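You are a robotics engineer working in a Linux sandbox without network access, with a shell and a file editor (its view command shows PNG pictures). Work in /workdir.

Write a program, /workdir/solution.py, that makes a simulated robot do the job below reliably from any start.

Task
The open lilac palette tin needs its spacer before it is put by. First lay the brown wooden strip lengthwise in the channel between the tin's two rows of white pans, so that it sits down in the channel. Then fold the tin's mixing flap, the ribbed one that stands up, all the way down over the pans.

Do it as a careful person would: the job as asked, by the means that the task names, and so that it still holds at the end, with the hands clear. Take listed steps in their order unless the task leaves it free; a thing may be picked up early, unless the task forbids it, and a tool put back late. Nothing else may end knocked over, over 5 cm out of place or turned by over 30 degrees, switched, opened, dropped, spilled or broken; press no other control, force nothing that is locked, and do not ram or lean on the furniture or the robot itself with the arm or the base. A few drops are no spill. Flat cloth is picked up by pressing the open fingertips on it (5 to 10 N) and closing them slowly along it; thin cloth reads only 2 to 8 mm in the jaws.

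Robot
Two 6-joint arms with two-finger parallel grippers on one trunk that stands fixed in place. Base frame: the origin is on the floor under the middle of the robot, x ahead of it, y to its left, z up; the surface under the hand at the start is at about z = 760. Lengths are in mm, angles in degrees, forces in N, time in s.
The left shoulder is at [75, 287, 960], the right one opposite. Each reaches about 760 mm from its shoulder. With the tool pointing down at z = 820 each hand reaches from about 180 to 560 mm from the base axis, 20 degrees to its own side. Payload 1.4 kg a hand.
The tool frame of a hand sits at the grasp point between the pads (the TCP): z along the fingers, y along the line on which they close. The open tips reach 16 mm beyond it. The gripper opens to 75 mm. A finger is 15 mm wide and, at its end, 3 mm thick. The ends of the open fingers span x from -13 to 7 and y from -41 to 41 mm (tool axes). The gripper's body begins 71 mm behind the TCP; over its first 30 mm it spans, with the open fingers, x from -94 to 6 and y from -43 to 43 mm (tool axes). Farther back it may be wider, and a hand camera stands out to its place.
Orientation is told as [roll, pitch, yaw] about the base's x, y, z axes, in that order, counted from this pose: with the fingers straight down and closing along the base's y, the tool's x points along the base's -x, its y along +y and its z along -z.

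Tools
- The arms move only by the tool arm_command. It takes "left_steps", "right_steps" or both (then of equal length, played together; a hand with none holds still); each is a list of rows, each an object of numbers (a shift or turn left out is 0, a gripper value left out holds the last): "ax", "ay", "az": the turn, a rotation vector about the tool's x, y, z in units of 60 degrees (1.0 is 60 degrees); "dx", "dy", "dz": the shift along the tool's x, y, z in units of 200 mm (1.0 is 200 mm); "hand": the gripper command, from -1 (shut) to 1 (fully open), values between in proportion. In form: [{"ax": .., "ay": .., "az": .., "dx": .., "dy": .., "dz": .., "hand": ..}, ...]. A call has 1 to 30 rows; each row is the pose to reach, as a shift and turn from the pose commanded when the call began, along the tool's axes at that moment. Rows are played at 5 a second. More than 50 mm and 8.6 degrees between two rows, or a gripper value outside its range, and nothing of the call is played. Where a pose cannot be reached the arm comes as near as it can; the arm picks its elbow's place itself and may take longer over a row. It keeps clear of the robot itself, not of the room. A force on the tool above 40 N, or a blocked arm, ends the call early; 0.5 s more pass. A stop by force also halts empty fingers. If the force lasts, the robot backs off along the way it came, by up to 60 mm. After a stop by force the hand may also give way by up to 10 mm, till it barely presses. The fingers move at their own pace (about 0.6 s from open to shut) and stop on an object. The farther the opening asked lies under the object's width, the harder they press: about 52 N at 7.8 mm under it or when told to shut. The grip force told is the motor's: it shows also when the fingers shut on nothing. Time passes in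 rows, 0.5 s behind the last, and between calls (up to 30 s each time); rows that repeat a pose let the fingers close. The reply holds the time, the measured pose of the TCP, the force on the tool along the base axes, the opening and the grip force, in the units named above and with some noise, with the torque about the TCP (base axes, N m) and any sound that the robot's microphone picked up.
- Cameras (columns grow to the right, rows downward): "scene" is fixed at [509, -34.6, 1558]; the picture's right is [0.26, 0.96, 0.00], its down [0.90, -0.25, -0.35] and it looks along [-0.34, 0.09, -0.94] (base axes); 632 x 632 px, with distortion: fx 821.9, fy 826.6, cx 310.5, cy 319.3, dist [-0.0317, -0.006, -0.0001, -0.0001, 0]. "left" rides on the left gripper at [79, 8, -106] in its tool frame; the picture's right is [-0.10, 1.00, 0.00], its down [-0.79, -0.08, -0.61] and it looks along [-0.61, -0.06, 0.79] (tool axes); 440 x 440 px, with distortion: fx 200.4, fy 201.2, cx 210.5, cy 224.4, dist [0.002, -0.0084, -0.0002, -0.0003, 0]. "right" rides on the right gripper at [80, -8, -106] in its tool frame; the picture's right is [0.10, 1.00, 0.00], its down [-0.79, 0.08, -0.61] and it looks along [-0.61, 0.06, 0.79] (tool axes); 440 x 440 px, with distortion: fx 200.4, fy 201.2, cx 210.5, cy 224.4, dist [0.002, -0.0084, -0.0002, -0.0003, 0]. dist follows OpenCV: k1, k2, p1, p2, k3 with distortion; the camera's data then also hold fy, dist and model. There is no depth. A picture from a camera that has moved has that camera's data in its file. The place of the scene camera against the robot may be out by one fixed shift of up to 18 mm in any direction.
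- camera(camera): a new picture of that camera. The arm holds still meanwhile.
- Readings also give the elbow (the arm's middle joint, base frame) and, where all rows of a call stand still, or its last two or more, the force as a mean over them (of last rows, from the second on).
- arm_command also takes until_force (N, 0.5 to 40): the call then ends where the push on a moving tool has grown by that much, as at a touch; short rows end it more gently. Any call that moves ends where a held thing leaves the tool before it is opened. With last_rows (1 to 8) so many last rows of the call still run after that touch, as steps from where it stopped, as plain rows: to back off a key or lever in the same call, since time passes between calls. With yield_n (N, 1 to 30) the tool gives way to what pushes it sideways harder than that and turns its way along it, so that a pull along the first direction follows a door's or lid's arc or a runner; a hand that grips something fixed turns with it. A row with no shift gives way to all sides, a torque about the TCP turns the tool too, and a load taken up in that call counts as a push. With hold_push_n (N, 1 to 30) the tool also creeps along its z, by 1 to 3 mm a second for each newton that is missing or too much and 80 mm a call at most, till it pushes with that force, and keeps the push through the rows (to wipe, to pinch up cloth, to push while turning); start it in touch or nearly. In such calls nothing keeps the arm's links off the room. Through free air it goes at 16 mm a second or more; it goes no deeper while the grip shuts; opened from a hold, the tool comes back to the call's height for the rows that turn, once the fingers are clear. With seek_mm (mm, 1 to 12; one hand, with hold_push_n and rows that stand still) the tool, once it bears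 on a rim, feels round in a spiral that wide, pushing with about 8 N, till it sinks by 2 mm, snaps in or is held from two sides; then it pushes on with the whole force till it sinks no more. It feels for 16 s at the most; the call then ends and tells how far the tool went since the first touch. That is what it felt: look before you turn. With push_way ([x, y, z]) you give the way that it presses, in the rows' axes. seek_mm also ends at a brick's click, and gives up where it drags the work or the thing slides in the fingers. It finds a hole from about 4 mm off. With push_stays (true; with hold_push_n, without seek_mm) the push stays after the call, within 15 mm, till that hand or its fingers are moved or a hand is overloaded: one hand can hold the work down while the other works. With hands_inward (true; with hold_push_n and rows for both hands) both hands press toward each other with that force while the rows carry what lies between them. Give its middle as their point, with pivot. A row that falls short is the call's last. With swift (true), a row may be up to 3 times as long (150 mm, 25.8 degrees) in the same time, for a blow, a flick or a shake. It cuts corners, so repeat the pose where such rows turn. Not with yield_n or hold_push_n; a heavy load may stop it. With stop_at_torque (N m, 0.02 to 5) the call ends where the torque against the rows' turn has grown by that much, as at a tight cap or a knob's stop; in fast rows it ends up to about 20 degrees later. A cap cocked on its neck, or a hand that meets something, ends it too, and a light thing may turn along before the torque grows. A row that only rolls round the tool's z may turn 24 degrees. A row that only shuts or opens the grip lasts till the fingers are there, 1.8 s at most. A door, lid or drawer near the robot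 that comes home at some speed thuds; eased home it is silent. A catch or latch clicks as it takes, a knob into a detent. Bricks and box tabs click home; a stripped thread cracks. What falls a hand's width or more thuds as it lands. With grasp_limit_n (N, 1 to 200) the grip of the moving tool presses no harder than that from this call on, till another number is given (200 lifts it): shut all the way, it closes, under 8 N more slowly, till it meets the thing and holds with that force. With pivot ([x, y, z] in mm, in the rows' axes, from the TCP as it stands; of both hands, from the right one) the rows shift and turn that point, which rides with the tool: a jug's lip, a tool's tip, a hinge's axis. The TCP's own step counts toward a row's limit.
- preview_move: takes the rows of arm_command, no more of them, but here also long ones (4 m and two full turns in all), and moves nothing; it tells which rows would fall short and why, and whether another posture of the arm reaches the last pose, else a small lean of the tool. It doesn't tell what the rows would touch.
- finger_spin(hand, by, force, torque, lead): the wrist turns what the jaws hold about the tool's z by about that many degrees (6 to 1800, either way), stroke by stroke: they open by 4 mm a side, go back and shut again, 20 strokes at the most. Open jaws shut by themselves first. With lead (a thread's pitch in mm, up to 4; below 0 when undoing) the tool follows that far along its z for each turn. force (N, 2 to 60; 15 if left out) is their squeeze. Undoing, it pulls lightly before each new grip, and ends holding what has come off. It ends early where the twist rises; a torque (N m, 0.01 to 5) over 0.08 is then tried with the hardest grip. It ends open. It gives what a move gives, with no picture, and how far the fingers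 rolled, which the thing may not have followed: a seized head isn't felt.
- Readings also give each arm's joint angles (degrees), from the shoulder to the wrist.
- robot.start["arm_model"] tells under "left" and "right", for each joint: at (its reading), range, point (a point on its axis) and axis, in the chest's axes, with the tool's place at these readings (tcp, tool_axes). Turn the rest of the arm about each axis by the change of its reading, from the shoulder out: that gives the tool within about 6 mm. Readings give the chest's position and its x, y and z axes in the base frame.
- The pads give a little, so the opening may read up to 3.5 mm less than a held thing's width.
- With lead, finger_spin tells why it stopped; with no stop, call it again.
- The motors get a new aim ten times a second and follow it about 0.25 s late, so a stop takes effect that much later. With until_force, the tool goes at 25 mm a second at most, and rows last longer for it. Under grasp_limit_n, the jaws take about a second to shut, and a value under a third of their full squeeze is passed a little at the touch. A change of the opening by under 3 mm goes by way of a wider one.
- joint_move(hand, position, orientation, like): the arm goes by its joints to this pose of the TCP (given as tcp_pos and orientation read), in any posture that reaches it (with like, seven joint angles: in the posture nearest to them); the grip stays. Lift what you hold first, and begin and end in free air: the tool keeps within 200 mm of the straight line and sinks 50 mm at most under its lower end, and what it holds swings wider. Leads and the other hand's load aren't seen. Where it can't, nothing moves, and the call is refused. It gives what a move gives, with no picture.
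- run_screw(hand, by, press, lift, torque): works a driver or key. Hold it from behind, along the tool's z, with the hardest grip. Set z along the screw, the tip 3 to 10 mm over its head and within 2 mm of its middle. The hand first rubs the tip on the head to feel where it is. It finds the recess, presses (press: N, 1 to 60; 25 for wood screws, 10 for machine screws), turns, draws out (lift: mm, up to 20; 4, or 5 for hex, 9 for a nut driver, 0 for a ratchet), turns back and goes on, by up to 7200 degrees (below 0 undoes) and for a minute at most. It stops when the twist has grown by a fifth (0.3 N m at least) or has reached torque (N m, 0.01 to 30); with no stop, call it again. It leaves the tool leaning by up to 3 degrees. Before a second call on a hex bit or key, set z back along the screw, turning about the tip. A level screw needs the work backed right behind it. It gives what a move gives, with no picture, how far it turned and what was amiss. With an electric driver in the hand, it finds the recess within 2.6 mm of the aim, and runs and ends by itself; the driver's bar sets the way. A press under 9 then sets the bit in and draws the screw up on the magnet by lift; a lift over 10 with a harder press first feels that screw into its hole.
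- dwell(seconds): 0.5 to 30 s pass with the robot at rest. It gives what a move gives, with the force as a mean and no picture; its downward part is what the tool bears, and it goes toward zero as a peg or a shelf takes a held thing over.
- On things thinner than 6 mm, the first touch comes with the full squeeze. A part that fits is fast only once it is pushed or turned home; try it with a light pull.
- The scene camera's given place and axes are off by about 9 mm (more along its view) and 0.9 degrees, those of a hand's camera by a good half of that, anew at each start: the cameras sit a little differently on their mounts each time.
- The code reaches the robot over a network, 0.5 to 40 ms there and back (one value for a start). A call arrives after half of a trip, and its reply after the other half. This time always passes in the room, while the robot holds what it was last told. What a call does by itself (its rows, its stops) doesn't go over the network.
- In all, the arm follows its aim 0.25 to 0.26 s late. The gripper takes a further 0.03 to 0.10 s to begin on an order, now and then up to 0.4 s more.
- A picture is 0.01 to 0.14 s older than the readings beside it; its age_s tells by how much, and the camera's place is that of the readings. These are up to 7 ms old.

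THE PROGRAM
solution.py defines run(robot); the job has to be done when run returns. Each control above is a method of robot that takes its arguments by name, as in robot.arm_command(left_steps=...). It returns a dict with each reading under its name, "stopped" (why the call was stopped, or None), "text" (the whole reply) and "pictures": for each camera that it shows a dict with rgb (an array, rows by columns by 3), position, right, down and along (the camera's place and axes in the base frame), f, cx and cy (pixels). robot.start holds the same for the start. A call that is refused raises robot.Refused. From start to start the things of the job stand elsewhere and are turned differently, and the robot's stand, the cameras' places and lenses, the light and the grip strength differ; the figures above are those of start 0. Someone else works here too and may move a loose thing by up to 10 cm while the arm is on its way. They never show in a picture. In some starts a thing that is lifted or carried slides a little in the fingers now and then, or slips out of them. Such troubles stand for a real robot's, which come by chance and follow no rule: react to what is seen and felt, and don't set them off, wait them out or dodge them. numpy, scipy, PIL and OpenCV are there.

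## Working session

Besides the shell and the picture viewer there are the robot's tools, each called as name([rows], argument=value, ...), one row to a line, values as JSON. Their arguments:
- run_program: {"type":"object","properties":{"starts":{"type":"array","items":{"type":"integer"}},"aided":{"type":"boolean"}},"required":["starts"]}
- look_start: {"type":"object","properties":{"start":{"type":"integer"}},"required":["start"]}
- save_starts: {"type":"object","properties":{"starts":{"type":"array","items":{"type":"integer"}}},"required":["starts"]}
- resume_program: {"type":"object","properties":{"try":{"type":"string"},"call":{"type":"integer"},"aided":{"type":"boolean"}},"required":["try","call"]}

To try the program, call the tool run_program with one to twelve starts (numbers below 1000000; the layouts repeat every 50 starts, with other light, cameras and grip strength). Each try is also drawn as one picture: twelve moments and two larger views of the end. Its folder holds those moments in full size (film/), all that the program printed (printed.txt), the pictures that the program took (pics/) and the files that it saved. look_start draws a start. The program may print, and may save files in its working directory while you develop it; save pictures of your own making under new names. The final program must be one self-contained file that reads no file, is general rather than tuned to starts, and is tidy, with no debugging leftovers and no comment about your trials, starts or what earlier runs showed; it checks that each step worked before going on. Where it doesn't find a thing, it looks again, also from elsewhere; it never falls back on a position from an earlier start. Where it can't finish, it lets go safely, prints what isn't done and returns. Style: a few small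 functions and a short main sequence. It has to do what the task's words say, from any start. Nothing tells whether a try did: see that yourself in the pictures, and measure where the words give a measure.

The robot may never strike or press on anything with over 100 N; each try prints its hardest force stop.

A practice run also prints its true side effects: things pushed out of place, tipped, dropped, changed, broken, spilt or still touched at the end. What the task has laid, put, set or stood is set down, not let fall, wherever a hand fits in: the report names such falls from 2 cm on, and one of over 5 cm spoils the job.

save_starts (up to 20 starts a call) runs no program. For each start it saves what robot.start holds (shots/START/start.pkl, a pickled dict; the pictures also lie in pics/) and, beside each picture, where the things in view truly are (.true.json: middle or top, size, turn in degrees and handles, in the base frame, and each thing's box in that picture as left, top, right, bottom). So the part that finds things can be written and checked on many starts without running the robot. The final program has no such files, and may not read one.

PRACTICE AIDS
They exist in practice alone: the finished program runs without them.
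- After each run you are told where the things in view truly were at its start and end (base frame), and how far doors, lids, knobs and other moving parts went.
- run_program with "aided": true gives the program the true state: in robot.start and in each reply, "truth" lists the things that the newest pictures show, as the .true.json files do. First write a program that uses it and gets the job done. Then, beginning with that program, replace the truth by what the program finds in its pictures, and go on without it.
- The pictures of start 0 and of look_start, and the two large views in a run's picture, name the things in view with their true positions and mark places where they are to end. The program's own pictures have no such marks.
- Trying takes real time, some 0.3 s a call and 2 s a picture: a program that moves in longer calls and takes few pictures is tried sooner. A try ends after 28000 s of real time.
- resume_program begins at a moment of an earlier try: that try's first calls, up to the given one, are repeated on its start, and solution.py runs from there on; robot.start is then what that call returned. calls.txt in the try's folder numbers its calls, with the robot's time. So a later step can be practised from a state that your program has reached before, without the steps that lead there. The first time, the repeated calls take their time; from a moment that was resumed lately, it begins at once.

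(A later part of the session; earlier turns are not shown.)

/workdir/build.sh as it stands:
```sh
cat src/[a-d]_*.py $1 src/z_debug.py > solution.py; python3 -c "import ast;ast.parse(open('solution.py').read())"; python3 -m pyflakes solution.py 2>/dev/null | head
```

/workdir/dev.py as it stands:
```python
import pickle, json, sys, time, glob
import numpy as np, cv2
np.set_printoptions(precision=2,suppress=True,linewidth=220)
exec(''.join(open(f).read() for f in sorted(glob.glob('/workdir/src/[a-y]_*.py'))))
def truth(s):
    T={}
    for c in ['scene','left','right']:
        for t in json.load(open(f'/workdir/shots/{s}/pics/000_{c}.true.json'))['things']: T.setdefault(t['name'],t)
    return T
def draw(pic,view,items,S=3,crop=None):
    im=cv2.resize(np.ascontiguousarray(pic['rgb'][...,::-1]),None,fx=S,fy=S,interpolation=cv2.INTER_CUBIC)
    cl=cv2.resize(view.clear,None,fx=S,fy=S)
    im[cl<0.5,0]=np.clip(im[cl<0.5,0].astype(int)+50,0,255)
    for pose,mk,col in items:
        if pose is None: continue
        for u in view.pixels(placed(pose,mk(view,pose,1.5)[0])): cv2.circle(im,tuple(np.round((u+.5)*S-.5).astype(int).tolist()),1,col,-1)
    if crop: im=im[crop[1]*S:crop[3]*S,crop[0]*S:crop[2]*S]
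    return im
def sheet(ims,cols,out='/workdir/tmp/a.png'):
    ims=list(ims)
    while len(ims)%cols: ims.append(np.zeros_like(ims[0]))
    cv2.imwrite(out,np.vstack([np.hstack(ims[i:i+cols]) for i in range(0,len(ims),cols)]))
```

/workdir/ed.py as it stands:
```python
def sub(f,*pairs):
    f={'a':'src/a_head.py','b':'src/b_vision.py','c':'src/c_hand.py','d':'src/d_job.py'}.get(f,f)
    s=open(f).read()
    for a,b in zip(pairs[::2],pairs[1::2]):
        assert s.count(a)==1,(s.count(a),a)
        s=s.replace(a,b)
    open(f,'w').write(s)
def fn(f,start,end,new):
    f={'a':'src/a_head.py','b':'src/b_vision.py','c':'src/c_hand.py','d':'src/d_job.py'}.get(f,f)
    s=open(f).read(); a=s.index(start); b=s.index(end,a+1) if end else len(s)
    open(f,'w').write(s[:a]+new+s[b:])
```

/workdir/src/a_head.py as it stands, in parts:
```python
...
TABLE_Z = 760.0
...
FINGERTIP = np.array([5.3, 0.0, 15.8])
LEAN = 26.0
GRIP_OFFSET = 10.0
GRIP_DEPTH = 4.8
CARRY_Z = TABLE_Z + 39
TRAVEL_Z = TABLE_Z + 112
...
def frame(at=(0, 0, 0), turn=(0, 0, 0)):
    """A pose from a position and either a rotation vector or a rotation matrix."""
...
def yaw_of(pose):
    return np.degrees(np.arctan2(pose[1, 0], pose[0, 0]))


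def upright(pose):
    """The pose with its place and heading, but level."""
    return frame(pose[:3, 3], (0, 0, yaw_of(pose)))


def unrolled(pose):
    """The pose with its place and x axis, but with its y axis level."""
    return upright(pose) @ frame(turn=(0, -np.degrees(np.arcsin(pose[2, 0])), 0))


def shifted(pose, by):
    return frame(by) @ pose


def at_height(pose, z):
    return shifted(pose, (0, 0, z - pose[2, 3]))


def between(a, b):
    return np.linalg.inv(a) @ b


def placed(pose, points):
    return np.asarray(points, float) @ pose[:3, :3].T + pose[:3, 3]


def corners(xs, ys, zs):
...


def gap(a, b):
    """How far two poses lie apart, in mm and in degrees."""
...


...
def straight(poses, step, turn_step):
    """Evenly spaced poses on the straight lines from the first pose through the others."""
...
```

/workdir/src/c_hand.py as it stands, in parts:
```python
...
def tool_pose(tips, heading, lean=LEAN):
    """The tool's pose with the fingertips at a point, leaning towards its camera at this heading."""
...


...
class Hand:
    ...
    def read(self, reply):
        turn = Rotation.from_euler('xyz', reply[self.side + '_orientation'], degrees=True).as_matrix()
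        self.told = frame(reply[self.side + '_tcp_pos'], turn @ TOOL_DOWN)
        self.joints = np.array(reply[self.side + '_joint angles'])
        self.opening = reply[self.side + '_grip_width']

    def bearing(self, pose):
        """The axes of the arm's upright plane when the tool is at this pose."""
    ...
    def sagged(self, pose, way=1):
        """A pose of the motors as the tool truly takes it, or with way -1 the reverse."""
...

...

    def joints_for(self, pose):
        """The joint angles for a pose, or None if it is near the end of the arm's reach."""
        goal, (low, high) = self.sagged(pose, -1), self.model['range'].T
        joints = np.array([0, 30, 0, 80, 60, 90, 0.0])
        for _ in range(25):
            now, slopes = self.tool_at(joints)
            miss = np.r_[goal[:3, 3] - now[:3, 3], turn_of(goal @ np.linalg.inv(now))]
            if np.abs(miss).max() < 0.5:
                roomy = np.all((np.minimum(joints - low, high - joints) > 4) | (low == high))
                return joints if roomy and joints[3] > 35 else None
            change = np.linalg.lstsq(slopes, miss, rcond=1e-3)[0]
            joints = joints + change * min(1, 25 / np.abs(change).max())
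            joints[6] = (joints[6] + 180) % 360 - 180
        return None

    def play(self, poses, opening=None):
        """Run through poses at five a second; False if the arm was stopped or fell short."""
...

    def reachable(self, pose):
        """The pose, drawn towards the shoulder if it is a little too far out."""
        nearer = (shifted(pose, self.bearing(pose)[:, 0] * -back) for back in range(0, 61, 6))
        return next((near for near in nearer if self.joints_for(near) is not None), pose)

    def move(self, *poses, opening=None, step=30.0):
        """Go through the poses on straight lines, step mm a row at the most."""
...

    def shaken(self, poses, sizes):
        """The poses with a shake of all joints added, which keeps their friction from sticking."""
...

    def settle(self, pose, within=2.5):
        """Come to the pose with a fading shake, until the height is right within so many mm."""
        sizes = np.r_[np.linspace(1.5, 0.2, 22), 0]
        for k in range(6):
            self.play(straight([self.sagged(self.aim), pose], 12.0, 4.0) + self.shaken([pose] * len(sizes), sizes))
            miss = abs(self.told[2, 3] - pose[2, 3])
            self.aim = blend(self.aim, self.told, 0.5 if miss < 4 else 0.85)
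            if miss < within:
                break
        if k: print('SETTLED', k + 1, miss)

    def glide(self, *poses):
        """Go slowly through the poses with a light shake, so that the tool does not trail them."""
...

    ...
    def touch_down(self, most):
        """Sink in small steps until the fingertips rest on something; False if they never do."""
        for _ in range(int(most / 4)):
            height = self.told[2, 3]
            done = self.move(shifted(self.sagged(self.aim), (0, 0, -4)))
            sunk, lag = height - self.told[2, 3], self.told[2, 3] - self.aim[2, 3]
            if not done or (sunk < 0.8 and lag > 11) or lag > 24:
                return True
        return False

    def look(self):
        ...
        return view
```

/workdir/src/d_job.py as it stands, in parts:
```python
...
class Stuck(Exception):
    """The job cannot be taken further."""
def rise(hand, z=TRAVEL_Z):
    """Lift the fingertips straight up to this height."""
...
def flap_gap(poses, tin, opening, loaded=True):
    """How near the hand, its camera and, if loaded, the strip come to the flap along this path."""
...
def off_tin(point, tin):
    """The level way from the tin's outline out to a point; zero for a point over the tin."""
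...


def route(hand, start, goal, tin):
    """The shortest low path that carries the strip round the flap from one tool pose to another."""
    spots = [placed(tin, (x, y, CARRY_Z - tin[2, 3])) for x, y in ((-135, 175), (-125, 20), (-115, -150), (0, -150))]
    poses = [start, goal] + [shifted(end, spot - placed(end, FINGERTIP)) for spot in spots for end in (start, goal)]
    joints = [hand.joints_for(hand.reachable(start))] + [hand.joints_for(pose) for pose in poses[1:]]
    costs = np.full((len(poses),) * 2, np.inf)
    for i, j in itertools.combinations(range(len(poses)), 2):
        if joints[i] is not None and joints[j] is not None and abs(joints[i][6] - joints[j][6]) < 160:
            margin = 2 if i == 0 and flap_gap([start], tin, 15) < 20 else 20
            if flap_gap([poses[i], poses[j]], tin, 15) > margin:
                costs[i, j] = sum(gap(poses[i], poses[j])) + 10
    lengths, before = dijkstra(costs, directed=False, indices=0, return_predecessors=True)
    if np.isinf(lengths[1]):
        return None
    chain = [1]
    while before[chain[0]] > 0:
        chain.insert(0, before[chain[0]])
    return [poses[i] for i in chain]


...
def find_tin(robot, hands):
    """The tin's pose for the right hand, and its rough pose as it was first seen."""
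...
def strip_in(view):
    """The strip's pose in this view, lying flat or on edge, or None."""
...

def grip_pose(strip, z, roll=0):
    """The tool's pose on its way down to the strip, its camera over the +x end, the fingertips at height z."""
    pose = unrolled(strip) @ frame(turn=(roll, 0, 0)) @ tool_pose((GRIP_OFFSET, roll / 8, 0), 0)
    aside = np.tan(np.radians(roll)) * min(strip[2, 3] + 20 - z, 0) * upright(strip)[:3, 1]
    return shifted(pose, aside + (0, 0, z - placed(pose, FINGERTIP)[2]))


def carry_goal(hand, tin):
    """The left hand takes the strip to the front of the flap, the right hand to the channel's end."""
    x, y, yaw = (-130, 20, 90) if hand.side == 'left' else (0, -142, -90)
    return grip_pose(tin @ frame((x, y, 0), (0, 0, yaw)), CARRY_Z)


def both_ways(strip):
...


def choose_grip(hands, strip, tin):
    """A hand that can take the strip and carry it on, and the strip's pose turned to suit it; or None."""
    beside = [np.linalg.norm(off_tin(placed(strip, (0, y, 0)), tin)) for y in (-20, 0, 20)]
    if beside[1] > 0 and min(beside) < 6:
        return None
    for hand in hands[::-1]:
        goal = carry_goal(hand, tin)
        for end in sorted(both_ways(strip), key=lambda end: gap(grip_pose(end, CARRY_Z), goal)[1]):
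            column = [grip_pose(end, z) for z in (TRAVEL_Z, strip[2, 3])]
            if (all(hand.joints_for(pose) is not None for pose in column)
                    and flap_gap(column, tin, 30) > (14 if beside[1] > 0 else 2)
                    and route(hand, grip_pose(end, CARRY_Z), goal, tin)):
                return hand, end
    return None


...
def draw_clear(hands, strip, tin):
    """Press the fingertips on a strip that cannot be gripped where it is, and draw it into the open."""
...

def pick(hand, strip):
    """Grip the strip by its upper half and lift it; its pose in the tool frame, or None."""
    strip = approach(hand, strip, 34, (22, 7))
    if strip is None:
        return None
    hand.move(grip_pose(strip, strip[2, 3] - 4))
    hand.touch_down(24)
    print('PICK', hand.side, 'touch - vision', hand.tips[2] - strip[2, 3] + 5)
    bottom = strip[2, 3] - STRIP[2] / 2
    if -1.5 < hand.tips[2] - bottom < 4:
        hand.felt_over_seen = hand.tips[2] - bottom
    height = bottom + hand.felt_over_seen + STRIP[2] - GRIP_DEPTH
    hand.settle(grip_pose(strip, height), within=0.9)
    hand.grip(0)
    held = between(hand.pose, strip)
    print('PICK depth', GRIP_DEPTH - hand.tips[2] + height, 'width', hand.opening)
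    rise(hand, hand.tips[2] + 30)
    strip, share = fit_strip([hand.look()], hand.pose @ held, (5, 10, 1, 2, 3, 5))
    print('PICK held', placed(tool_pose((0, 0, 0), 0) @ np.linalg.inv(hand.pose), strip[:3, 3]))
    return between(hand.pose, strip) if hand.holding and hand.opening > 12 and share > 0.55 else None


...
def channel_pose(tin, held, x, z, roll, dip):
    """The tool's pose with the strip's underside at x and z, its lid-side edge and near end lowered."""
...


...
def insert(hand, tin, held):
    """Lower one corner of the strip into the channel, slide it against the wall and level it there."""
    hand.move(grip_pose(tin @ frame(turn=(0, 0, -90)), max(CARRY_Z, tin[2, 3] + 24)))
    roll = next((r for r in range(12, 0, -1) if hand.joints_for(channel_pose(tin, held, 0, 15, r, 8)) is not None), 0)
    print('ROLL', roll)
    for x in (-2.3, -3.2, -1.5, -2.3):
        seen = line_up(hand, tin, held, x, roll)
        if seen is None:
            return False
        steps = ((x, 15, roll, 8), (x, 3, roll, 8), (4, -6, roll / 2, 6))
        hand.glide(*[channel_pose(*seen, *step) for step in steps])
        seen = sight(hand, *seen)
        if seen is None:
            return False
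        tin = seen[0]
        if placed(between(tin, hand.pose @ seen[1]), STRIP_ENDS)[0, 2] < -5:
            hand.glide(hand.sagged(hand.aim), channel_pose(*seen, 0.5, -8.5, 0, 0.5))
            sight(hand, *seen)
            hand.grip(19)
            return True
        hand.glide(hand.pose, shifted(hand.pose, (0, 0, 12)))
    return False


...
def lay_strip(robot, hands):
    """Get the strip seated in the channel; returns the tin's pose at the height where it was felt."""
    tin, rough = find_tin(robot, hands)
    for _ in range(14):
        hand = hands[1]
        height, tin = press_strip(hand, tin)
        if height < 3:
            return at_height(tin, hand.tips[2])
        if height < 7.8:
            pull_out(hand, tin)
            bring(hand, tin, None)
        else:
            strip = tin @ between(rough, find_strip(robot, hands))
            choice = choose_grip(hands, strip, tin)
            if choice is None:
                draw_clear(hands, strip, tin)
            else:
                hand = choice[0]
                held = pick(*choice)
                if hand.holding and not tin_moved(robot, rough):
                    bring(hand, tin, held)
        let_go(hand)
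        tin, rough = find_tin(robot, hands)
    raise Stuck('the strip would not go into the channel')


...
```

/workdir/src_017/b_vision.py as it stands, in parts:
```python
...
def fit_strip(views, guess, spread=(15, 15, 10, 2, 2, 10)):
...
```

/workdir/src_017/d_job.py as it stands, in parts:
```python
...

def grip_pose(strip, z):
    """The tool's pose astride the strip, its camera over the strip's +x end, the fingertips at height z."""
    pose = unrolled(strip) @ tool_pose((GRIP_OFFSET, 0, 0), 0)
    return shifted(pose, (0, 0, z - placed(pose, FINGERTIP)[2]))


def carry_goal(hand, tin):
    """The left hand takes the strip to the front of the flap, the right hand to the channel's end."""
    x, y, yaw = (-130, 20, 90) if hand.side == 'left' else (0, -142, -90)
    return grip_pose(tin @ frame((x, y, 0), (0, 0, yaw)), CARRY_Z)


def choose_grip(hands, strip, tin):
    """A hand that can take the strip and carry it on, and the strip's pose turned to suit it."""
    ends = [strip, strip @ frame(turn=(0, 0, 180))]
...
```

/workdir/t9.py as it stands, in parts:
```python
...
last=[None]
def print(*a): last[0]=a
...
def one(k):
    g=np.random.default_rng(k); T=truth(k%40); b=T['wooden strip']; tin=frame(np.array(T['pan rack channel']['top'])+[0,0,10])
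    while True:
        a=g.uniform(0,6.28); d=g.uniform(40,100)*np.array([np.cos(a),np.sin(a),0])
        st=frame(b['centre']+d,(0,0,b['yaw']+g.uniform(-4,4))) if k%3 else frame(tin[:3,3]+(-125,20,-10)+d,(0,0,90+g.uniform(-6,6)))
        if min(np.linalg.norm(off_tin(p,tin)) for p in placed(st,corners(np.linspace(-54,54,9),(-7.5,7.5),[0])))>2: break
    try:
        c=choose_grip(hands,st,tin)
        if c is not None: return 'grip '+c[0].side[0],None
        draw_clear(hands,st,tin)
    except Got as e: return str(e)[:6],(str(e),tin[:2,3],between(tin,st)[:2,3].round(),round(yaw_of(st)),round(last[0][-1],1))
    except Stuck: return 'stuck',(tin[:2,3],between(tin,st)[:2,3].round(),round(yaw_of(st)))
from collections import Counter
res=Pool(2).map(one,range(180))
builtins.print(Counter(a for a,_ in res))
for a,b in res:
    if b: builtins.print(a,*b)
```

```bash
cd /workdir && python3 - <<'E'
from ed import *
sub('a',"LEAN = 26.0\n","CAMERA = np.array([79.0, 0.0, -106.0])\nTRUNK_X = 198.0\nLEAN = 26.0\n")
sub('c',"        self.opening = reply[self.side + '_grip_width']\n","        self.opening = reply[self.side + '_grip_width']\n        self.push = reply[self.side + '_force'][2]\n",
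"""    def joints_for(self, pose):
        \"\"\"The joint angles for a pose, or None if it is near the end of the arm's reach.\"\"\"
""","""    def near_trunk(self, pose):
        x, _, z = placed(self.sagged(pose, -1), CAMERA)
        return x < TRUNK_X and z < TABLE_Z + 140

    def joints_for(self, pose):
        \"\"\"The joint angles for a pose, or None if it is near the trunk or the end of the arm's reach.\"\"\"
""",
"return joints if roomy and joints[3] > 35 else None","return joints if roomy and joints[3] > 35 and not self.near_trunk(pose) else None",
"if not done or (sunk < 0.8 and lag > 11) or lag > 24:","if not done or (sunk < 0.8 and lag > 11) or (sunk < 1.5 and self.push > 12) or lag > 24:",
"    def reachable(self, pose):","    def reaches(self, *poses):\n        return all(self.joints_for(pose) is not None for pose in poses)\n\n    def reachable(self, pose):",
"if self.joints_for(near) is not None), pose)","if self.reaches(near)), pose)")
sub('d',"""            if flap_gap([poses[i], poses[j]], tin, 15) > margin:""",
"""            leg = [poses[i], poses[j]]
            if not any(map(hand.near_trunk, straight(leg, 30, 10)[1:])) and flap_gap(leg, tin, 15) > margin:""",
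"costs[i, j] = sum(gap(poses[i], poses[j])) + 10","costs[i, j] = sum(gap(*leg)) + 10",
"    joints = [hand.joints_for(hand.reachable(start))] + [hand.joints_for(pose) for pose in poses[1:]]\n",
"    joints = [hand.joints_for(hand.reachable(at_height(start, TRAVEL_Z)))] + [hand.joints_for(pose) for pose in poses[1:]]\n",
"if hand.joints_for(channel_pose(tin, held, 0, 15, r, 8)) is not None), 0)","if hand.reaches(channel_pose(tin, held, 0, 15, r, 8))), 0)")
fn('d',"def grip_pose","def carry_goal",'''def grip_pose(strip, z):
    """The tool's pose astride the strip, its camera over the strip's +x end, the fingertips at height z."""
    pose = unrolled(strip) @ tool_pose((GRIP_OFFSET, 0, 0), 0)
    return shifted(pose, (0, 0, z - placed(pose, FINGERTIP)[2]))


def press_pose(strip, z, turn, roll):
    """The pose of shut fingers that come down on the strip's middle, turned and rolled aside."""
    up = z - strip[2, 3]
    aside = roll / 8 - np.tan(np.radians(roll)) * max(up - 20, 0)
    return upright(strip) @ frame(turn=(0, 0, turn)) @ frame((0, aside, up), (roll, 0, 0)) @ tool_pose((0, 0, 0), 0)


''')
fn('d',"def choose_grip","def pick",'''def choose_grip(hands, strip, tin, failed=()):
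    """A hand that can take the strip and carry it on, and the strip's pose turned to suit it; or None."""
    beside = [np.linalg.norm(off_tin(placed(strip, (0, y, 0)), tin)) for y in (-20, 0, 20)]
    if beside[1] > 0 and min(beside) < 6:
        return None
    for hand in hands[::-1]:
        goal = carry_goal(hand, tin)
        for end in sorted(both_ways(strip), key=lambda end: gap(grip_pose(end, CARRY_Z), goal)[1]):
            column = [grip_pose(end, z) for z in (TRAVEL_Z, strip[2, 3])]
            if (not any(hand is other and max(gap(end, place)) < 15 for other, place in failed)
                    and hand.reaches(*column) and flap_gap(column, tin, 30) > (14 if beside[1] > 0 else 2)
                    and route(hand, grip_pose(end, CARRY_Z), goal, tin)):
                return hand, end
    return None


def choose_drag(hands, strip, tin):
    """How to slide the strip to where it can be gripped: the hand, its pose over the strip, and the way."""
    room = lambda way: min(np.linalg.norm(off_tin(point + way, tin))
                           for point in placed(strip, corners(range(-54, 55, 18), [0], [0])))
    ways = [length * frame(turn=(0, 0, yaw))[:3, 0] for length in (60, 100) for yaw in range(0, 360, 30)]
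    for way in sorted(ways, key=lambda way: np.linalg.norm(way) - 2 * min(room(way), 80)):
        if min(room(way * share) for share in (0.3, 0.6, 1)) < min(room(0), 25) - 1:
            continue
        if not all(choose_grip(hands, shifted(strip, way * share), tin) for share in (0.75, 1)):
            continue
        options = []
        for hand, turn, roll in itertools.product(hands, (0, 180, 90, -90), (0, -15, 15, -30, 30)):
            path = [press_pose(strip, z, turn, roll) for z in (TRAVEL_Z, strip[2, 3] + 20, strip[2, 3] + 5)]
            path.append(shifted(path[-1], way))
            if hand.reaches(*path):
                options.append((min(flap_gap(path, tin, 3, loaded=False), 20) - abs(roll) / 10, hand, turn, roll))
        if options:
            _, hand, turn, roll = max(options, key=lambda option: option[0])
            print('DRAG', hand.side, turn, roll, way, _)
            return hand, lambda seen, z: press_pose(seen, z, turn, roll), way
    raise Stuck('no hand can get at the strip')


def approach(hand, strip, pose_over, opening, heights):
    """Bring the fingers down over the strip by sight; its exact pose, or None if it is not there."""
    hand.move(pose_over(strip, TRAVEL_Z), opening=opening)
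    hand.move(pose_over(strip, TABLE_Z + 60))
    seen = strip_in(hand.look())
    if seen is None:
        return None
    seen = max(both_ways(seen), key=lambda end: end[:3, 0] @ strip[:3, 0])
    if np.any(np.greater(gap(upright(seen), strip), (45, 15))):
        return None
    for above in heights:
        if not hand.settle(pose_over(seen, seen[2, 3] + above)):
            return None
        seen, share = fit_strip([hand.look()], seen)
        if share < 0.55:
            return None
    return unrolled(seen)


def drag(strip, hand, pose_over, way):
    """Press the fingertips on the strip and slide it along this way."""
    strip = approach(hand, strip, pose_over, 3, (34, 20))
    if strip is not None:
        hand.glide(hand.sagged(hand.aim), pose_over(strip, strip[2, 3] + 8))
        if hand.touch_down(32):
            hand.move(shifted(hand.sagged(hand.aim), way * (1 + 12 / np.linalg.norm(way))), step=5)
    rise(hand)


''')
sub('d',"approach(hand, strip, 34, (22, 7))","approach(hand, strip, grip_pose, 34, (22, 7))",
"""            choice = choose_grip(hands, strip, tin)
            if choice is None:
                draw_clear(hands, strip, tin)
            else:
                hand = choice[0]
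                held = pick(*choice)
""","""            choice = choose_grip(hands, strip, tin, failed)
            if choice is None:
                drag(strip, *choose_drag(hands, strip, tin))
            else:
                hand = choice[0]
                held = pick(*choice)
                if not hand.holding:
                    failed.append(choice)
""",
"    tin, rough = find_tin(robot, hands)\n    for _ in range(14):","    tin, rough = find_tin(robot, hands)\n    failed = []\n    for _ in range(14):")
sub('c',"""        \"\"\"Come to the pose with a fading shake, until the height is right within so many mm.\"\"\"
        sizes = np.r_[np.linspace(1.5, 0.2, 22), 0]
        for k in range(6):
            self.play(straight([self.sagged(self.aim), pose], 12.0, 4.0) + self.shaken([pose] * len(sizes), sizes))
""","""        \"\"\"Come to the pose with a fading shake, until the height is right within so many mm.\"\"\"
        sizes = np.r_[np.linspace(1.5, 0.2, 22), 0]
        for k in range(6):
            way_there = straight([self.sagged(self.aim), pose], 12.0, 4.0)
            if not self.play(way_there + self.shaken([pose] * len(sizes), sizes)) and k > 0:
                return False
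""","        if k: print('SETTLED', k + 1, miss)\n","        if k: print('SETTLED', k + 1, miss)\n        return True\n")
s=open('t9.py').read()
s=s.replace("        draw_clear(hands,st,tin)\n","        t=time.time(); choose_drag(hands,st,tin); return 'drag',(tin[:2,3],between(tin,st)[:2,3].round(),round(yaw_of(st)),*last[0][1:4],last[0][4][:2].round(),round(last[0][-1]),'%ds'%(time.time()-t))\n")
s=s.replace("d=g.uniform(40,100)*","d=(k>=40)*g.uniform(40,100)*").replace("if k%3 else","if k%3 or k<40 else").replace("builtins.print(a,*b)","builtins.print(a,*b,end=' | ')").replace("range(180)","range(200)")
open('t9.py','w').write(s)
E
sh build.sh; OMP_NUM_THREADS=1 timeout 570 python3 t9.py 2>&1 | sed 's/  */ /g; s/\. */ /g; s/drag //g'
```

```text
Counter({'grip l': 80, 'grip r': 76, 'drag': 43, 'stuck': 1})
[459 -55 ] [-137 178 ] -16 left 180 0 [60 0 ] 20 4s | [409 -5 ] [-94 162 ] 19 left 180 0 [60 0 ] 20 4s | [409 -5 ] [-94 158 ] 178 left -90 0 [60 0 ] 20 3s | [409 -5 ] [-124 161 ] -161 left -90 0 [60 0 ] 20 4s | [409 -55 ] [-76 85 ] -150 left 0 15 [ 0 60 ] 18 3s | [409 -55 ] [-81 81 ] 175 left -90 -15 [ 0 60 ] 18 3s | [459 -55 ] [-97 104 ] 127 left 0 0 [-52 30 ] 20 4s | [509 -55 ] [-70 -1 ] 87 right 180 30 [-60 0 ] 17 5s | [ 509 -105 ] [-89 79 ] 26 left 180 15 [ 0 60 ] 18 8s | [ 459 -105 ] [-152 219 ] -31 left 180 0 [60 0 ] 20 5s | [ 409 -105 ] [-53 -18 ] 85 right 180 30 [-100 0 ] 4 7s | [409 -5 ] [-155 215 ] 180 left -90 0 [100 0 ] 20 7s | [409 -55 ] [-104 -14 ] 87 left 0 -15 [-30 52 ] 18 7s | [ 409 -105 ] [-63 101 ] 101 left 0 -30 [-60 0 ] 17 3s | [459 -55 ] [-154 126 ] -3 left 90 0 [52 30 ] 20 7s | [509 -55 ] [-53 13 ] 90 right 180 30 [-100 0 ] 4 9s | [409 -5 ] [-124 103 ] 19 left 90 0 [52 30 ] 20 5s | [409 -55 ] [-41 91 ] 16 left 180 30 [ 0 60 ] 17 5s | [459 -55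 ] [-85 83 ] 94 left 0 -15 [-52 30 ] 18 8s | [459 -55 ] [-77 -41 ] 85 left 0 -30 [-52 30 ] 17 5s | [459 -55 ] [-168 154 ] 177 left -90 0 [60 0 ] 20 6s | [459 -55 ] [-96 61 ] 90 left 0 -15 [-30 52 ] 18 6s | [409 -5 ] [-147 88 ] -164 left -90 0 [87 50 ] 20 4s | [ 459 -105 ] [-90 -15 ] 91 left 0 -30 [-30 52 ] 17 4s | [409 -55 ] [-99 -15 ] 87 left 0 -15 [-30 52 ] 18 3s | [409 -55 ] [-83 78 ] -47 left -90 15 [ 0 100 ] 18 8s | [509 -55 ] [-78 14 ] 85 left 0 -30 [-52 30 ] 17 6s | [509 -5 ] [-70 89 ] 93 left 90 15 [-52 30 ] 18 5s | [409 -55 ] [-117 89 ] 20 left 90 0 [52 30 ] 20 3s | [459 -5 ] [-58 -9 ] 85 right 180 30 [-100 0 ] 9 3s | stuck [409 -5 ] [-158 244 ] -165 | [ 409 -105 ] [-99 51 ] 85 left 0 -15 [-30 52 ] 18 3s | [ 459 -105 ] [-98 -49 ] 88 left 0 -15 [-30 52 ] 18 4s | [409 -55 ] [-137 141 ] -155 left -90 0 [60 0 ] 20 2s | [459 -55 ] [-76 44 ] 92 left 0 -30 [-52 30 ] 17 3s | [459 -55 ] [-162 178 ] -5 left 90 0 [60 0 ] 20 3s | [459 -55 ] [-96 97 ] 130 left 0 0 [-52 30 ] 20 2s | [509 -55 ] [-57 71 ] 91 left 0 -30 [-60 0 ] 9 2s | [ 509 -105 ] [-200 131 ] 25 left 180 0 [60 0 ] 20 4s | [ 459 -105 ] [-166 102 ] -32 left 90 0 [30 52 ] 20 3s | [409 -55 ] [-49 61 ] 93 left 0 -30 [-100 0 ] 1 3s | [409 -5 ] [-138 149 ] -175 left -90 0 [100 0 ] 20 2s | [409 -5 ] [-81 30 ] 93 left 0 -30 [-52 30 ] 17 2s | [459 -5 ] [-98 -65 ] 85 right 180 15 [-30 52 ] 18 2s | 
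```

```bash
cd /workdir && python3 - <<'E'
from ed import *
fn('d',"def choose_drag","def approach",'''def open_ways(hands, strip, tin):
    """The slides that take the strip clear of the tin to where it can be gripped, best first."""
    room = lambda way: min(np.linalg.norm(off_tin(point + way, tin))
                           for point in placed(strip, corners(range(-54, 55, 18), [0], [0])))
    ways = [length * frame(turn=(0, 0, yaw))[:3, 0] for length in (60, 100, 140) for yaw in range(0, 360, 30)]
    for way in sorted(ways, key=lambda way: np.linalg.norm(way) - 2 * min(room(way), 80)):
        if (min(room(way * share) for share in (0.2, 0.4, 0.7, 1)) > min(room(0), 25) - 1
                and all(choose_grip(hands, shifted(strip, way * share), tin) for share in (0.8, 1))):
            yield way


def choose_drag(hands, strip, tin):
    """How to slide the strip into the open: the hand, its turn and roll over the strip, and the way."""
    best, choice = 0, None
    for way in itertools.islice(open_ways(hands, strip, tin), 6):
        for hand, turn, roll in itertools.product(hands, (0, 180, 90, -90), (0, -15, 15, -30, 30)):
            path = [press_pose(strip, z, turn, roll) for z in (TRAVEL_Z, strip[2, 3] + 20, strip[2, 3] + 5)]
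            path.append(shifted(path[-1], way))
            if hand.reaches(*path):
                merit = min(flap_gap(path, tin, 3, loaded=False), 20) - abs(roll) / 10
                if merit > best:
                    best, choice = merit, (hand, turn, roll, way)
        if best > 12:
            break
    if choice is None:
        raise Stuck('no hand can get at the strip')
    print('DRAG', choice[0].side, *choice[1:], best)
    return choice


''')
sub('d','''def drag(strip, hand, pose_over, way):
    """Press the fingertips on the strip and slide it along this way."""
''','''def drag(strip, hand, turn, roll, way):
    """Press the fingertips on the strip and slide it along this way."""
    pose_over = lambda seen, z: press_pose(seen, z, turn, roll)
''')
E
sh build.sh; sed -i 's/range(200)/range(40,200)/' t9.py; OMP_NUM_THREADS=1 timeout 570 python3 t9.py 2>&1 | sed 's/  */ /g; s/\. */ /g; s/drag //g' | tr '|' '\n' | awk 'NR==1 || /stuck/ || $(NF-1)<12'
```

```text
Counter({'grip l': 60, 'grip r': 60, 'drag': 40})
 [ 409 -105 ] [-53 -18 ] 85 right 180 30 [-100 0 ] 4 25s 
 [509 -55 ] [-53 13 ] 90 right 180 30 [-100 0 ] 4 31s 
 [459 -5 ] [-58 -9 ] 85 right 180 30 [-100 0 ] 9 26s 
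 [509 -55 ] [-57 71 ] 91 left 0 -30 [-60 0 ] 9 19s 
 [409 -55 ] [-49 61 ] 93 left 0 -30 [-100 0 ] 1 17s awk: cmd. line:1: (FILENAME=- FNR=42) fatal: attempt to access field -1
```

run_program(starts=[17,30,35,14], aided=true)

```text
start 17: the program ran to its end; ended at 159 s after 88 calls; force stops 0; side effects: none; picture: runs/024_start17/film.png
truly, at the start (base frame, mm): wooden strip middle [315.0, 157.0, 765.0], turned 19.0 degrees; pan rack channel top [409.0, -5.0, 765.0], turned -90.0 degrees; mixing flap middle [369.0, -5.0, 809.0], turned to 100.0 degrees (shut 0.0, open 184.0); half pan middle [390.0, -55.0, 770.0], turned -90.0 degrees; half pan middle [427.0, -55.0, 770.0], turned -90.0 degrees; half pan middle [390.0, -38.0, 770.0], turned -90.0 degrees; half pan middle [427.0, -38.0, 770.0], turned -90.0 degrees; half pan middle [390.0, -22.0, 770.0], turned -90.0 degrees; half pan middle [427.0, -22.0, 770.0], turned -90.0 degrees; half pan middle [390.0, -5.0, 770.0], turned -90.0 degrees; palette tin middle [409.0, -5.0, 769.0], turned -90.0 degrees; pan rack middle [409.0, -5.0, 768.0], turned -90.0 degrees; half pan middle [427.0, -5.0, 770.0], turned -90.0 degrees; half pan middle [390.0, 12.0, 770.0], turned -90.0 degrees; half pan middle [427.0, 12.0, 770.0], turned -90.0 degrees; paint tube middle [550.0, -224.0, 769.0], turned -87.0 degrees
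truly, at the end (base frame, mm): wooden strip middle [412.0, -6.0, 770.0], turned 91.0 degrees; pan rack channel top [412.0, -4.0, 765.0], turned -89.0 degrees; mixing flap middle [412.0, -4.0, 777.0], turned to -0.0 degrees (shut 0.0, open 184.0); steel ruler middle [410.0, 540.0, 761.0], turned -89.0 degrees; pencil middle [455.0, 519.0, 763.0], turned -93.0 degrees; paint tube middle [553.0, -363.0, 769.0], turned -86.0 degrees; paint tube middle [557.0, -308.0, 769.0], turned -86.0 degrees; paint tube middle [562.0, -387.0, 769.0], turned -78.0 degrees; paint tube middle [552.0, -283.0, 769.0], turned -89.0 degrees; paint tube middle [554.0, -256.0, 769.0], turned -90.0 degrees; paint tube middle [550.0, -224.0, 769.0], turned -87.0 degrees; watercolour paper sheet middle [545.0, 500.0, 760.0]; half pan middle [393.0, 45.0, 770.0], turned -89.0 degrees; eraser middle [465.0, 670.0, 766.0], turned -65.0 degrees; half pan middle [429.0, 46.0, 770.0], turned -89.0 degrees; half pan middle [394.0, -21.0, 770.0], turned -89.0 degrees
truly, parts that move: mixing flap turns from 0 (shut) to 184 (open) degrees: 100 at the start, -0 to 100.1 on the way, -0 at the end; palette lid turns from 0 (shut) to 180 (open) degrees: 180 at the start, 180 to 180 on the way, 180 at the end; pan rack spring tab turns from -5 (shut) to 12 (open) degrees: -1.3 at the start, -1.3 to -1.3 on the way, -1.3 at the end; pan rack spring tab turns from -5 (shut) to 12 (open) degrees: -1.3 at the start, -1.3 to -1.3 on the way, -1.3 at the end; pan rack spring tab turns from -5 (shut) to 12 (open) degrees: -1.3 at the start, -1.3 to -1.3 on the way, -1.3 at the end; pan rack spring tab turns from -5 (shut) to 12 (open) degrees: -1.3 at the start, -1.3 to -1.3 on the way, -1.3 at the end; pan rack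 spring tab turns from -5 (shut) to 12 (open) degrees: -1.3 at the start, -1.3 to -1.3 on the way, -1.3 at the end; pan rack spring tab turns from -5 (shut) to 12 (open) degrees: -1.3 at the start, -1.3 to -1.3 on the way, -1.3 at the end
Done: the strip lies in the channel and the flap is down.

start 30: the program ran to its end; ended at 557 s after 305 calls; force stops 0; side effects: none; picture: runs/024_start30/film.png
truly, at the start (base frame, mm): wooden strip middle [315.0, 153.0, 765.0], turned -179.0 degrees; pan rack channel top [409.0, -5.0, 765.0], turned -90.0 degrees; mixing flap middle [369.0, -5.0, 809.0], turned to 100.0 degrees (shut 0.0, open 184.0); half pan middle [390.0, -55.0, 770.0], turned -90.0 degrees; half pan middle [390.0, -38.0, 770.0], turned -90.0 degrees; half pan middle [390.0, -22.0, 770.0], turned -90.0 degrees; half pan middle [427.0, -55.0, 770.0], turned -90.0 degrees; half pan middle [390.0, -5.0, 770.0], turned -90.0 degrees; half pan middle [427.0, -38.0, 770.0], turned -90.0 degrees; half pan middle [427.0, -22.0, 770.0], turned -90.0 degrees; half pan middle [390.0, 12.0, 770.0], turned -90.0 degrees; palette tin middle [409.0, -5.0, 769.0], turned -90.0 degrees; pan rack middle [409.0, -5.0, 768.0], turned -90.0 degrees; half pan middle [427.0, -5.0, 770.0], turned -90.0 degrees; half pan middle [390.0, 28.0, 770.0], turned -90.0 degrees; half pan middle [427.0, 12.0, 770.0], turned -90.0 degrees
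truly, at the end (base frame, mm): wooden strip middle [332.0, 164.0, 765.0], turned -180.0 degrees; pan rack channel top [409.0, -5.0, 765.0], turned -90.0 degrees; mixing flap middle [369.0, -5.0, 809.0], turned to 100.0 degrees (shut 0.0, open 184.0); steel ruler middle [410.0, 540.0, 761.0], turned -89.0 degrees; pencil middle [455.0, 519.0, 763.0], turned -93.0 degrees; paint tube middle [553.0, -363.0, 769.0], turned -86.0 degrees; paint tube middle [552.0, -339.0, 769.0], turned -91.0 degrees; paint tube middle [562.0, -387.0, 769.0], turned -78.0 degrees; paint tube middle [557.0, -308.0, 769.0], turned -86.0 degrees; paint tube middle [552.0, -283.0, 769.0], turned -89.0 degrees; paint tube middle [554.0, -256.0, 769.0], turned -90.0 degrees; watercolour paper sheet middle [545.0, 500.0, 760.0]; paint tube middle [550.0, -224.0, 769.0], turned -87.0 degrees; half pan middle [390.0, -55.0, 770.0], turned -90.0 degrees; half pan middle [427.0, -55.0, 770.0], turned -90.0 degrees; half pan middle [390.0, -38.0, 770.0], turned -90.0 degrees
truly, parts that move: mixing flap turns from 0 (shut) to 184 (open) degrees: 100 at the start, 100 to 100 on the way, 100 at the end; palette lid turns from 0 (shut) to 180 (open) degrees: 180 at the start, 180 to 180 on the way, 180 at the end; pan rack spring tab turns from -5 (shut) to 12 (open) degrees: -1.3 at the start, -1.3 to -1.3 on the way, -1.3 at the end
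Not done: the strip is not laid and the flap is not folded (the strip would not go into the channel).

start 35: the program ran to its end; ended at 261 s after 152 calls; force stops 0; side effects: none; picture: runs/024_start35/film.png
truly, at the start (base frame, mm): wooden strip middle [285.0, 156.0, 765.0], turned -164.0 degrees; pan rack channel top [409.0, -5.0, 765.0], turned -90.0 degrees; mixing flap middle [369.0, -5.0, 809.0], turned to 100.0 degrees (shut 0.0, open 184.0); half pan middle [390.0, -55.0, 770.0], turned -90.0 degrees; half pan middle [390.0, -38.0, 770.0], turned -90.0 degrees; half pan middle [390.0, -22.0, 770.0], turned -90.0 degrees; half pan middle [390.0, -5.0, 770.0], turned -90.0 degrees; half pan middle [390.0, 12.0, 770.0], turned -90.0 degrees; half pan middle [390.0, 28.0, 770.0], turned -90.0 degrees; half pan middle [427.0, -55.0, 770.0], turned -90.0 degrees; palette tin middle [409.0, -5.0, 769.0], turned -90.0 degrees; pan rack middle [409.0, -5.0, 768.0], turned -90.0 degrees; half pan middle [427.0, -38.0, 770.0], turned -90.0 degrees; half pan middle [390.0, 45.0, 770.0], turned -90.0 degrees; half pan middle [427.0, -22.0, 770.0], turned -90.0 degrees; half pan middle [427.0, -5.0, 770.0], turned -90.0 degrees
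truly, at the end (base frame, mm): wooden strip middle [412.0, -4.0, 770.0], turned 90.0 degrees; pan rack channel top [413.0, -3.0, 765.0], turned -90.0 degrees; mixing flap middle [412.0, -4.0, 777.0], turned to -0.0 degrees (shut 0.0, open 184.0); steel ruler middle [410.0, 540.0, 761.0], turned -89.0 degrees; pencil middle [455.0, 519.0, 763.0], turned -93.0 degrees; paint tube middle [553.0, -363.0, 769.0], turned -86.0 degrees; paint tube middle [552.0, -339.0, 769.0], turned -91.0 degrees; paint tube middle [562.0, -387.0, 769.0], turned -78.0 degrees; paint tube middle [557.0, -308.0, 769.0], turned -86.0 degrees; paint tube middle [552.0, -283.0, 769.0], turned -89.0 degrees; paint tube middle [554.0, -256.0, 769.0], turned -90.0 degrees; watercolour paper sheet middle [545.0, 500.0, 760.0]; tube cap middle [591.0, -360.0, 774.0], turned -86.0 degrees; paint tube middle [550.0, -224.0, 769.0], turned -87.0 degrees; tube cap middle [591.0, -339.0, 774.0], turned -91.0 degrees; tube cap middle [599.0, -379.0, 774.0], turned -78.0 degrees
truly, parts that move: mixing flap turns from 0 (shut) to 184 (open) degrees: 100 at the start, -0 to 100.2 on the way, -0 at the end; palette lid turns from 0 (shut) to 180 (open) degrees: 180 at the start, 180 to 180 on the way, 180 at the end; pan rack spring tab turns from -5 (shut) to 12 (open) degrees: -1.3 at the start, -1.3 to -1.3 on the way, -1.3 at the end; pan rack spring tab turns from -5 (shut) to 12 (open) degrees: -1.3 at the start, -1.3 to -1.3 on the way, -1.3 at the end; pan rack spring tab turns from -5 (shut) to 12 (open) degrees: -1.3 at the start, -1.3 to -1.3 on the way, -1.3 at the end; pan rack spring tab turns from -5 (shut) to 12 (open) degrees: -1.3 at the start, -1.3 to -1.3 on the way, -1.3 at the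 end; pan rack spring tab turns from -5 (shut) to 12 (open) degrees: -1.2 at the start, -1.2 to -1.2 on the way, -1.2 at the end; pan rack spring tab turns from -5 (shut) to 12 (open) degrees: -0.9 at the start, -0.9 to -0.9 on the way, -0.9 at the end
Done: the strip lies in the channel and the flap is down.

start 14: the program ran to its end; ended at 176 s after 106 calls; force stops 0; side effects: none; picture: runs/024_start14/film.png
truly, at the start (base frame, mm): wooden strip middle [314.0, 168.0, 765.0], turned 150.0 degrees; pan rack channel top [409.0, -5.0, 765.0], turned -90.0 degrees; mixing flap middle [369.0, -5.0, 809.0], turned to 100.0 degrees (shut 0.0, open 184.0); half pan middle [390.0, -55.0, 770.0], turned -90.0 degrees; half pan middle [390.0, -38.0, 770.0], turned -90.0 degrees; half pan middle [390.0, -22.0, 770.0], turned -90.0 degrees; half pan middle [390.0, -5.0, 770.0], turned -90.0 degrees; half pan middle [427.0, -55.0, 770.0], turned -90.0 degrees; half pan middle [427.0, -38.0, 770.0], turned -90.0 degrees; half pan middle [390.0, 12.0, 770.0], turned -90.0 degrees; half pan middle [427.0, -22.0, 770.0], turned -90.0 degrees; palette tin middle [409.0, -5.0, 769.0], turned -90.0 degrees; pan rack middle [409.0, -5.0, 768.0], turned -90.0 degrees; half pan middle [427.0, -5.0, 770.0], turned -90.0 degrees; half pan middle [390.0, 28.0, 770.0], turned -90.0 degrees; half pan middle [390.0, 45.0, 770.0], turned -90.0 degrees
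truly, at the end (base frame, mm): wooden strip middle [411.0, -5.0, 770.0], turned 91.0 degrees; pan rack channel top [411.0, -6.0, 765.0], turned -89.0 degrees; mixing flap middle [413.0, -5.0, 777.0], turned to -0.0 degrees (shut 0.0, open 184.0); steel ruler middle [410.0, 540.0, 761.0], turned -88.0 degrees; pencil middle [455.0, 520.0, 763.0], turned -93.0 degrees; paint tube middle [552.0, -338.0, 769.0], turned -91.0 degrees; paint tube middle [557.0, -308.0, 769.0], turned -86.0 degrees; paint tube middle [562.0, -387.0, 769.0], turned -77.0 degrees; paint tube middle [552.0, -283.0, 769.0], turned -89.0 degrees; paint tube middle [554.0, -256.0, 769.0], turned -90.0 degrees; paint tube middle [550.0, -224.0, 769.0], turned -87.0 degrees; watercolour paper sheet middle [545.0, 500.0, 760.0]; tube cap middle [590.0, -282.0, 774.0], turned -89.0 degrees; tube cap middle [592.0, -256.0, 774.0], turned -90.0 degrees; tube cap middle [588.0, -222.0, 774.0], turned -87.0 degrees; paint tube middle [646.0, -316.0, 771.0], turned -88.0 degrees
truly, parts that move: mixing flap turns from 0 (shut) to 184 (open) degrees: 100 at the start, -0 to 100.5 on the way, -0 at the end; pan rack spring tab turns from -5 (shut) to 12 (open) degrees: -1.3 at the start, -1.3 to -1.3 on the way, -1.3 at the end; pan rack spring tab turns from -5 (shut) to 12 (open) degrees: -1.3 at the start, -1.3 to -1.3 on the way, -1.3 at the end; pan rack spring tab turns from -5 (shut) to 12 (open) degrees: -1.3 at the start, -1.3 to -1.3 on the way, -1.3 at the end; pan rack spring tab turns from -5 (shut) to 12 (open) degrees: -1.3 at the start, -1.3 to -1.3 on the way, -1.3 at the end; pan rack spring tab turns from -5 (shut) to 12 (open) degrees: -1.3 at the start, -1.4 to -1.3 on the way,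 -1.4 at the end; palette lid turns from 0 (shut) to 180 (open) degrees: 180 at the start, 180 to 180 on the way, 180 at the end; pan rack spring tab turns from -5 (shut) to 12 (open) degrees: -1.3 at the start, -1.3 to -1.3 on the way, -1.3 at the end
Done: the strip lies in the channel and the flap is down.
```

```bash
cd /workdir; python3 sm.py 024
```

```text
start14 [176.4s] <11:str 0.56> PICK l 1.5 d5.5 w13.7 held@22 [-11.6 0.7 -1.9](310 168 792 y150) PICK r 0.8 d4.2 w13.5 held@61 [-8.3 -0.1 -1.7](287 36 788 y88) ROLL 12 s(3.5,18.5) s(-3.8,7.4) s(-2.1,7.7) s(-0.2,-6.5) s(0.4,-6.8) WOOD 1.00 TOP@92 x2 1.7 sv5 FLAP 2.2 wood 0.0 lilac 0.9 Done:
start17 [159.1s] DRAG left 180 0 [60. 0. 0.] 20.0 <13:str 0.00> PICK r 2.3 d4.2 w13.7 held@38 [-9.3 -0.3 -3.1](318 97 794 y25) ROLL 12 s(2.2,14.4) s(-0.8,9.4) s(-4.5,6.4) s(-3.4,6.2) s(-2.3,7.3) s(-1.0,-6.5) s(-0.4,-6.1) WOOD 1.00 TOP@74 x4 0.6 sv6 {[81]thud} FLAP 2.4 wood 0.0 lilac 0.8 Done:
start30 [556.5s] DRAG left 90 0 [60. 0. 0.] 20.0 <13:str 0.03> <22:str 0.61> DRAG left 90 0 [ 86.6 -50. 0. ] 20.0 DRAG left 180 0 [60. 0. 0.] 20.0 DRAG left 180 0 [60. 0. 0.] 20.0 DRAG left 180 0 [60. 0. 0.] 20.0 DRAG left 180 0 [60. 0. 0.] 20.0 DRAG left 180 0 [60. 0. 0.] 20.0 DRAG left 180 0 [60. 0. 0.] 20.0 DRAG left 180 0 [60. 0. 0.] 20.0 DRAG left 180 0 [60. 0. 0.] 20.0 DRAG left 180 0 [60. 0. 0.] 20.0 DRAG left 180 0 [60. 0. 0.] 20.0 DRAG left 180 0 [60. 0. 0.] 20.0 DRAG left 180 0 [60. 0. 0.] 20.0 Not done: the strip is not laid and the flap is not folded (the strip would not go into the channel).
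start35 [260.7s] DRAG left 90 0 [60. 0. 0.] 20.0 <13:str 0.00> DRAG left 90 0 [140. 0. 0.] 20.0 PICK l 4.3 d4.7 w13.6 held@56 [-10.3 1. -1.5](331 181 791 y-168) PICK r 1.4 d5.1 w13.5 held@100 [-10. -0.4 -1.3](276 9 789 y90) <101:tin 0.56> ROLL 12 s(1.1,25.8) s(-2.4,4.3) s(1.3,-0.6) s(-0.3,6.0) s(-2.7,6.4) s(-0.3,-6.1) s(0.1,-5.6) WOOD 1.00 TOP@136 x7 1.3 sv6 {[143]thud} FLAP 2.8 wood 0.0 lilac 0.8 Done:
```

```bash
cd /workdir && grep -v "tin_marks" runs/024_start30/trace.txt | sed 's/, (\[[^]]*\], None, None, [0-9.]*)//' | awk '/\[(9|1[0-3]|2[2-9]|3[0-9]|4[3-9]|5[0-9]|6[0-2])\]/ || (/fit/ && NR<75) ' | grep -v "\] r " | cut -c1-125
```

```text
      fit <lambda> [-1.6  2.1 -0.9] [ 0.2  0.  -0.2] 0.93
      fit <lambda> [-0.3  4.4 -0.7] [ 0.1 -0.1 -0.1] 0.98
      fit strip_marks [315.3 151.5 760.7] [0.9 0.1 2. ] 0.76
   [9] l 17.1 [310.3, 166.1, 887.1] [-0.6, -25.4, -84.4] F [-5.3, 2.0, -1.5] w 3.1  
   [10] l 18.1 [315.8, 162.4, 840.9] [0.5, -25.9, -85.0] F [-0.8, 0.2, 2.2] w 3.1  
   [11] picture left [([312.0, 160.0, 765.0], -179.0, 0, None)]
      fit strip_marks [309.4 149.2 765.2] [0.6 0.5 2.1] 1.00
   [12] l 24.1 [309.0, 152.1, 815.3] [-0.2, -26.0, -87.8] F [0.8, 0.7, 0.7] w 3.1  
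   [13] picture left [([291.0, 204.0, 765.0], -179.0, 0, None)]
      fit strip_marks [316.7 149.1 767.2] [0.6 0.4 2. ] 0.03
   [22] picture scene [([291.0, 204.0, 765.0], -179.0, 0, None)]
      fit strip_marks [289.8 201.7 763.3] [0.  0.1 1.8] 0.61
   [23] l 43.4 [286.7, 213.3, 890.9] [0.4, -25.8, -85.1] F [1.6, 2.2, 2.5] w 3.1  
   [24] l 44.3 [289.2, 213.6, 840.2] [0.5, -25.8, -85.2] F [-0.8, -0.8, 3.2] w 3.1  
   [25] picture left [([291.0, 204.0, 765.0], -179.0, 0, None)]
      fit strip_marks [288.3 196.1 765.6] [0.6 0.3 2.3] 1.00
   [26] l 50.4 [288.3, 198.0, 816.8] [0.0, -26.1, -88.0] F [-3.4, 1.4, 1.3] w 3.1  
   [27] picture left [([291.0, 204.0, 765.0], -179.0, 0, None)]
      fit strip_marks [288.4 197.1 765.3] [1.1 0.7 2.1] 1.00
   [28] l 56.2 [288.4, 199.7, 801.6] [0.1, -25.7, -87.6] F [1.0, -0.7, -0.4] w 3.1  
   [29] picture left [([291.0, 204.0, 765.0], -179.0, 0, None)]
      fit strip_marks [289.  197.7 765.2] [1.2 1.1 1.8] 1.00
   [30] l 59.9 [288.2, 199.5, 789.6] [0.1, -26.1, -88.5] F [-2.4, 0.4, 0.4] w 3.1  
   [31] l 60.6 [289.2, 199.1, 788.2] [0.2, -26.2, -88.6] F [-3.1, 0.7, 2.5] w 3.1  
   [32] l 61.4 [289.4, 199.4, 787.8] [0.2, -26.2, -88.5] F [-2.0, -0.2, 6.8] w 3.1  
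   [33] l 62.1 [289.4, 198.7, 787.6] [0.1, -26.2, -88.3] F [-5.5, 1.4, 13.8] w 3.1  
   [34] l 67.2 [386.8, 144.1, 781.1] [0.4, -26.7, -88.5] F [-3.4, 1.5, 1.0] w 3.1  
   [35] l 69.0 [385.7, 145.3, 882.2] [-0.5, -26.4, -88.0] F [-1.9, 0.8, -1.7] w 3.1  
   [36] l 69.7 [385.5, 145.6, 885.1] [-0.9, -26.3, -87.9] F [-1.2, 0.4, -1.1] w 3.1  
   [37] l 72.4 [302.0, 367.8, 947.7] [-0.6, -9.6, -30.6] F [2.0, -1.0, -0.5] w 3.1  
   [38] picture scene [([333.0, 174.0, 765.0], -179.0, 0, None)]
   [43] picture scene [([333.0, 174.0, 765.0], -179.0, 0, None)]
      fit strip_marks [333.6 173.4 760.6] [0.9 0.1 2.5] 0.74
   [44] l 84.1 [329.2, 185.0, 890.3] [-0.2, -25.7, 4.8] F [3.0, 0.6, 1.1] w 3.1  
   [45] l 85.0 [330.8, 181.7, 840.0] [-0.6, -26.3, 4.9] F [1.6, 0.3, 1.6] w 3.1  
   [46] picture left [([333.0, 174.0, 765.0], -179.0, 0, None)]
      fit strip_marks [331.2 169.8 761. ] [0.7 1.7 0.2] 1.00
   [47] l 91.0 [327.8, 170.4, 811.4] [0.0, -25.8, 0.3] F [-1.2, 0.5, 0.0] w 3.1  
   [48] picture left [([333.0, 174.0, 765.0], -179.0, 0, None)]
      fit strip_marks [331.5 171.9 763.1] [0.2 1.8 0.5] 1.00
   [49] l 96.7 [329.8, 171.8, 799.7] [0.1, -26.0, 0.6] F [-0.3, 0.7, -1.1] w 3.1  
   [50] picture left [([333.0, 174.0, 765.0], -179.0, 0, None)]
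      fit strip_marks [331.9 171.8 763.1] [-0.1  1.8  0.4] 1.00
   [51] l 100.5 [329.5, 171.1, 788.0] [-0.2, -26.3, 0.4] F [0.7, -0.1, -0.3] w 3.1  
   [52] l 101.3 [331.6, 169.5, 787.3] [-0.5, -26.7, 0.5] F [-0.2, 0.0, 1.7] w 3.1  
   [53] l 102.0 [333.1, 169.1, 785.3] [-0.6, -27.0, 0.6] F [-0.3, 0.8, 3.9] w 3.1  
   [54] l 102.7 [334.5, 169.2, 784.7] [-0.8, -27.4, 0.7] F [-1.8, 0.2, 7.3] w 3.1  
   [55] l 103.5 [335.9, 167.8, 784.5] [-0.9, -27.7, 0.6] F [-3.3, 1.4, 10.5] w 3.1  
   [56] l 107.0 [391.6, 169.7, 775.6] [-0.3, -24.8, -0.1] F [-7.8, 0.6, 6.4] w 3.1  
   [57] l 108.7 [389.5, 170.2, 884.1] [0.0, -24.3, -0.4] F [0.4, 0.6, -3.9] w 3.1  
   [58] l 109.5 [388.3, 170.9, 884.2] [0.1, -24.0, -0.5] F [1.2, 0.1, -1.4] w 3.1  
   [59] l 111.6 [298.5, 368.5, 946.8] [-0.1, -9.5, -30.1] F [0.4, -1.4, -3.6] w 3.1  
   [60] picture scene [([333.0, 173.0, 765.0], -178.0, 0, None)]
   [62] picture right [([333.0, 173.0, 765.0], -178.0, 0, None)]
```

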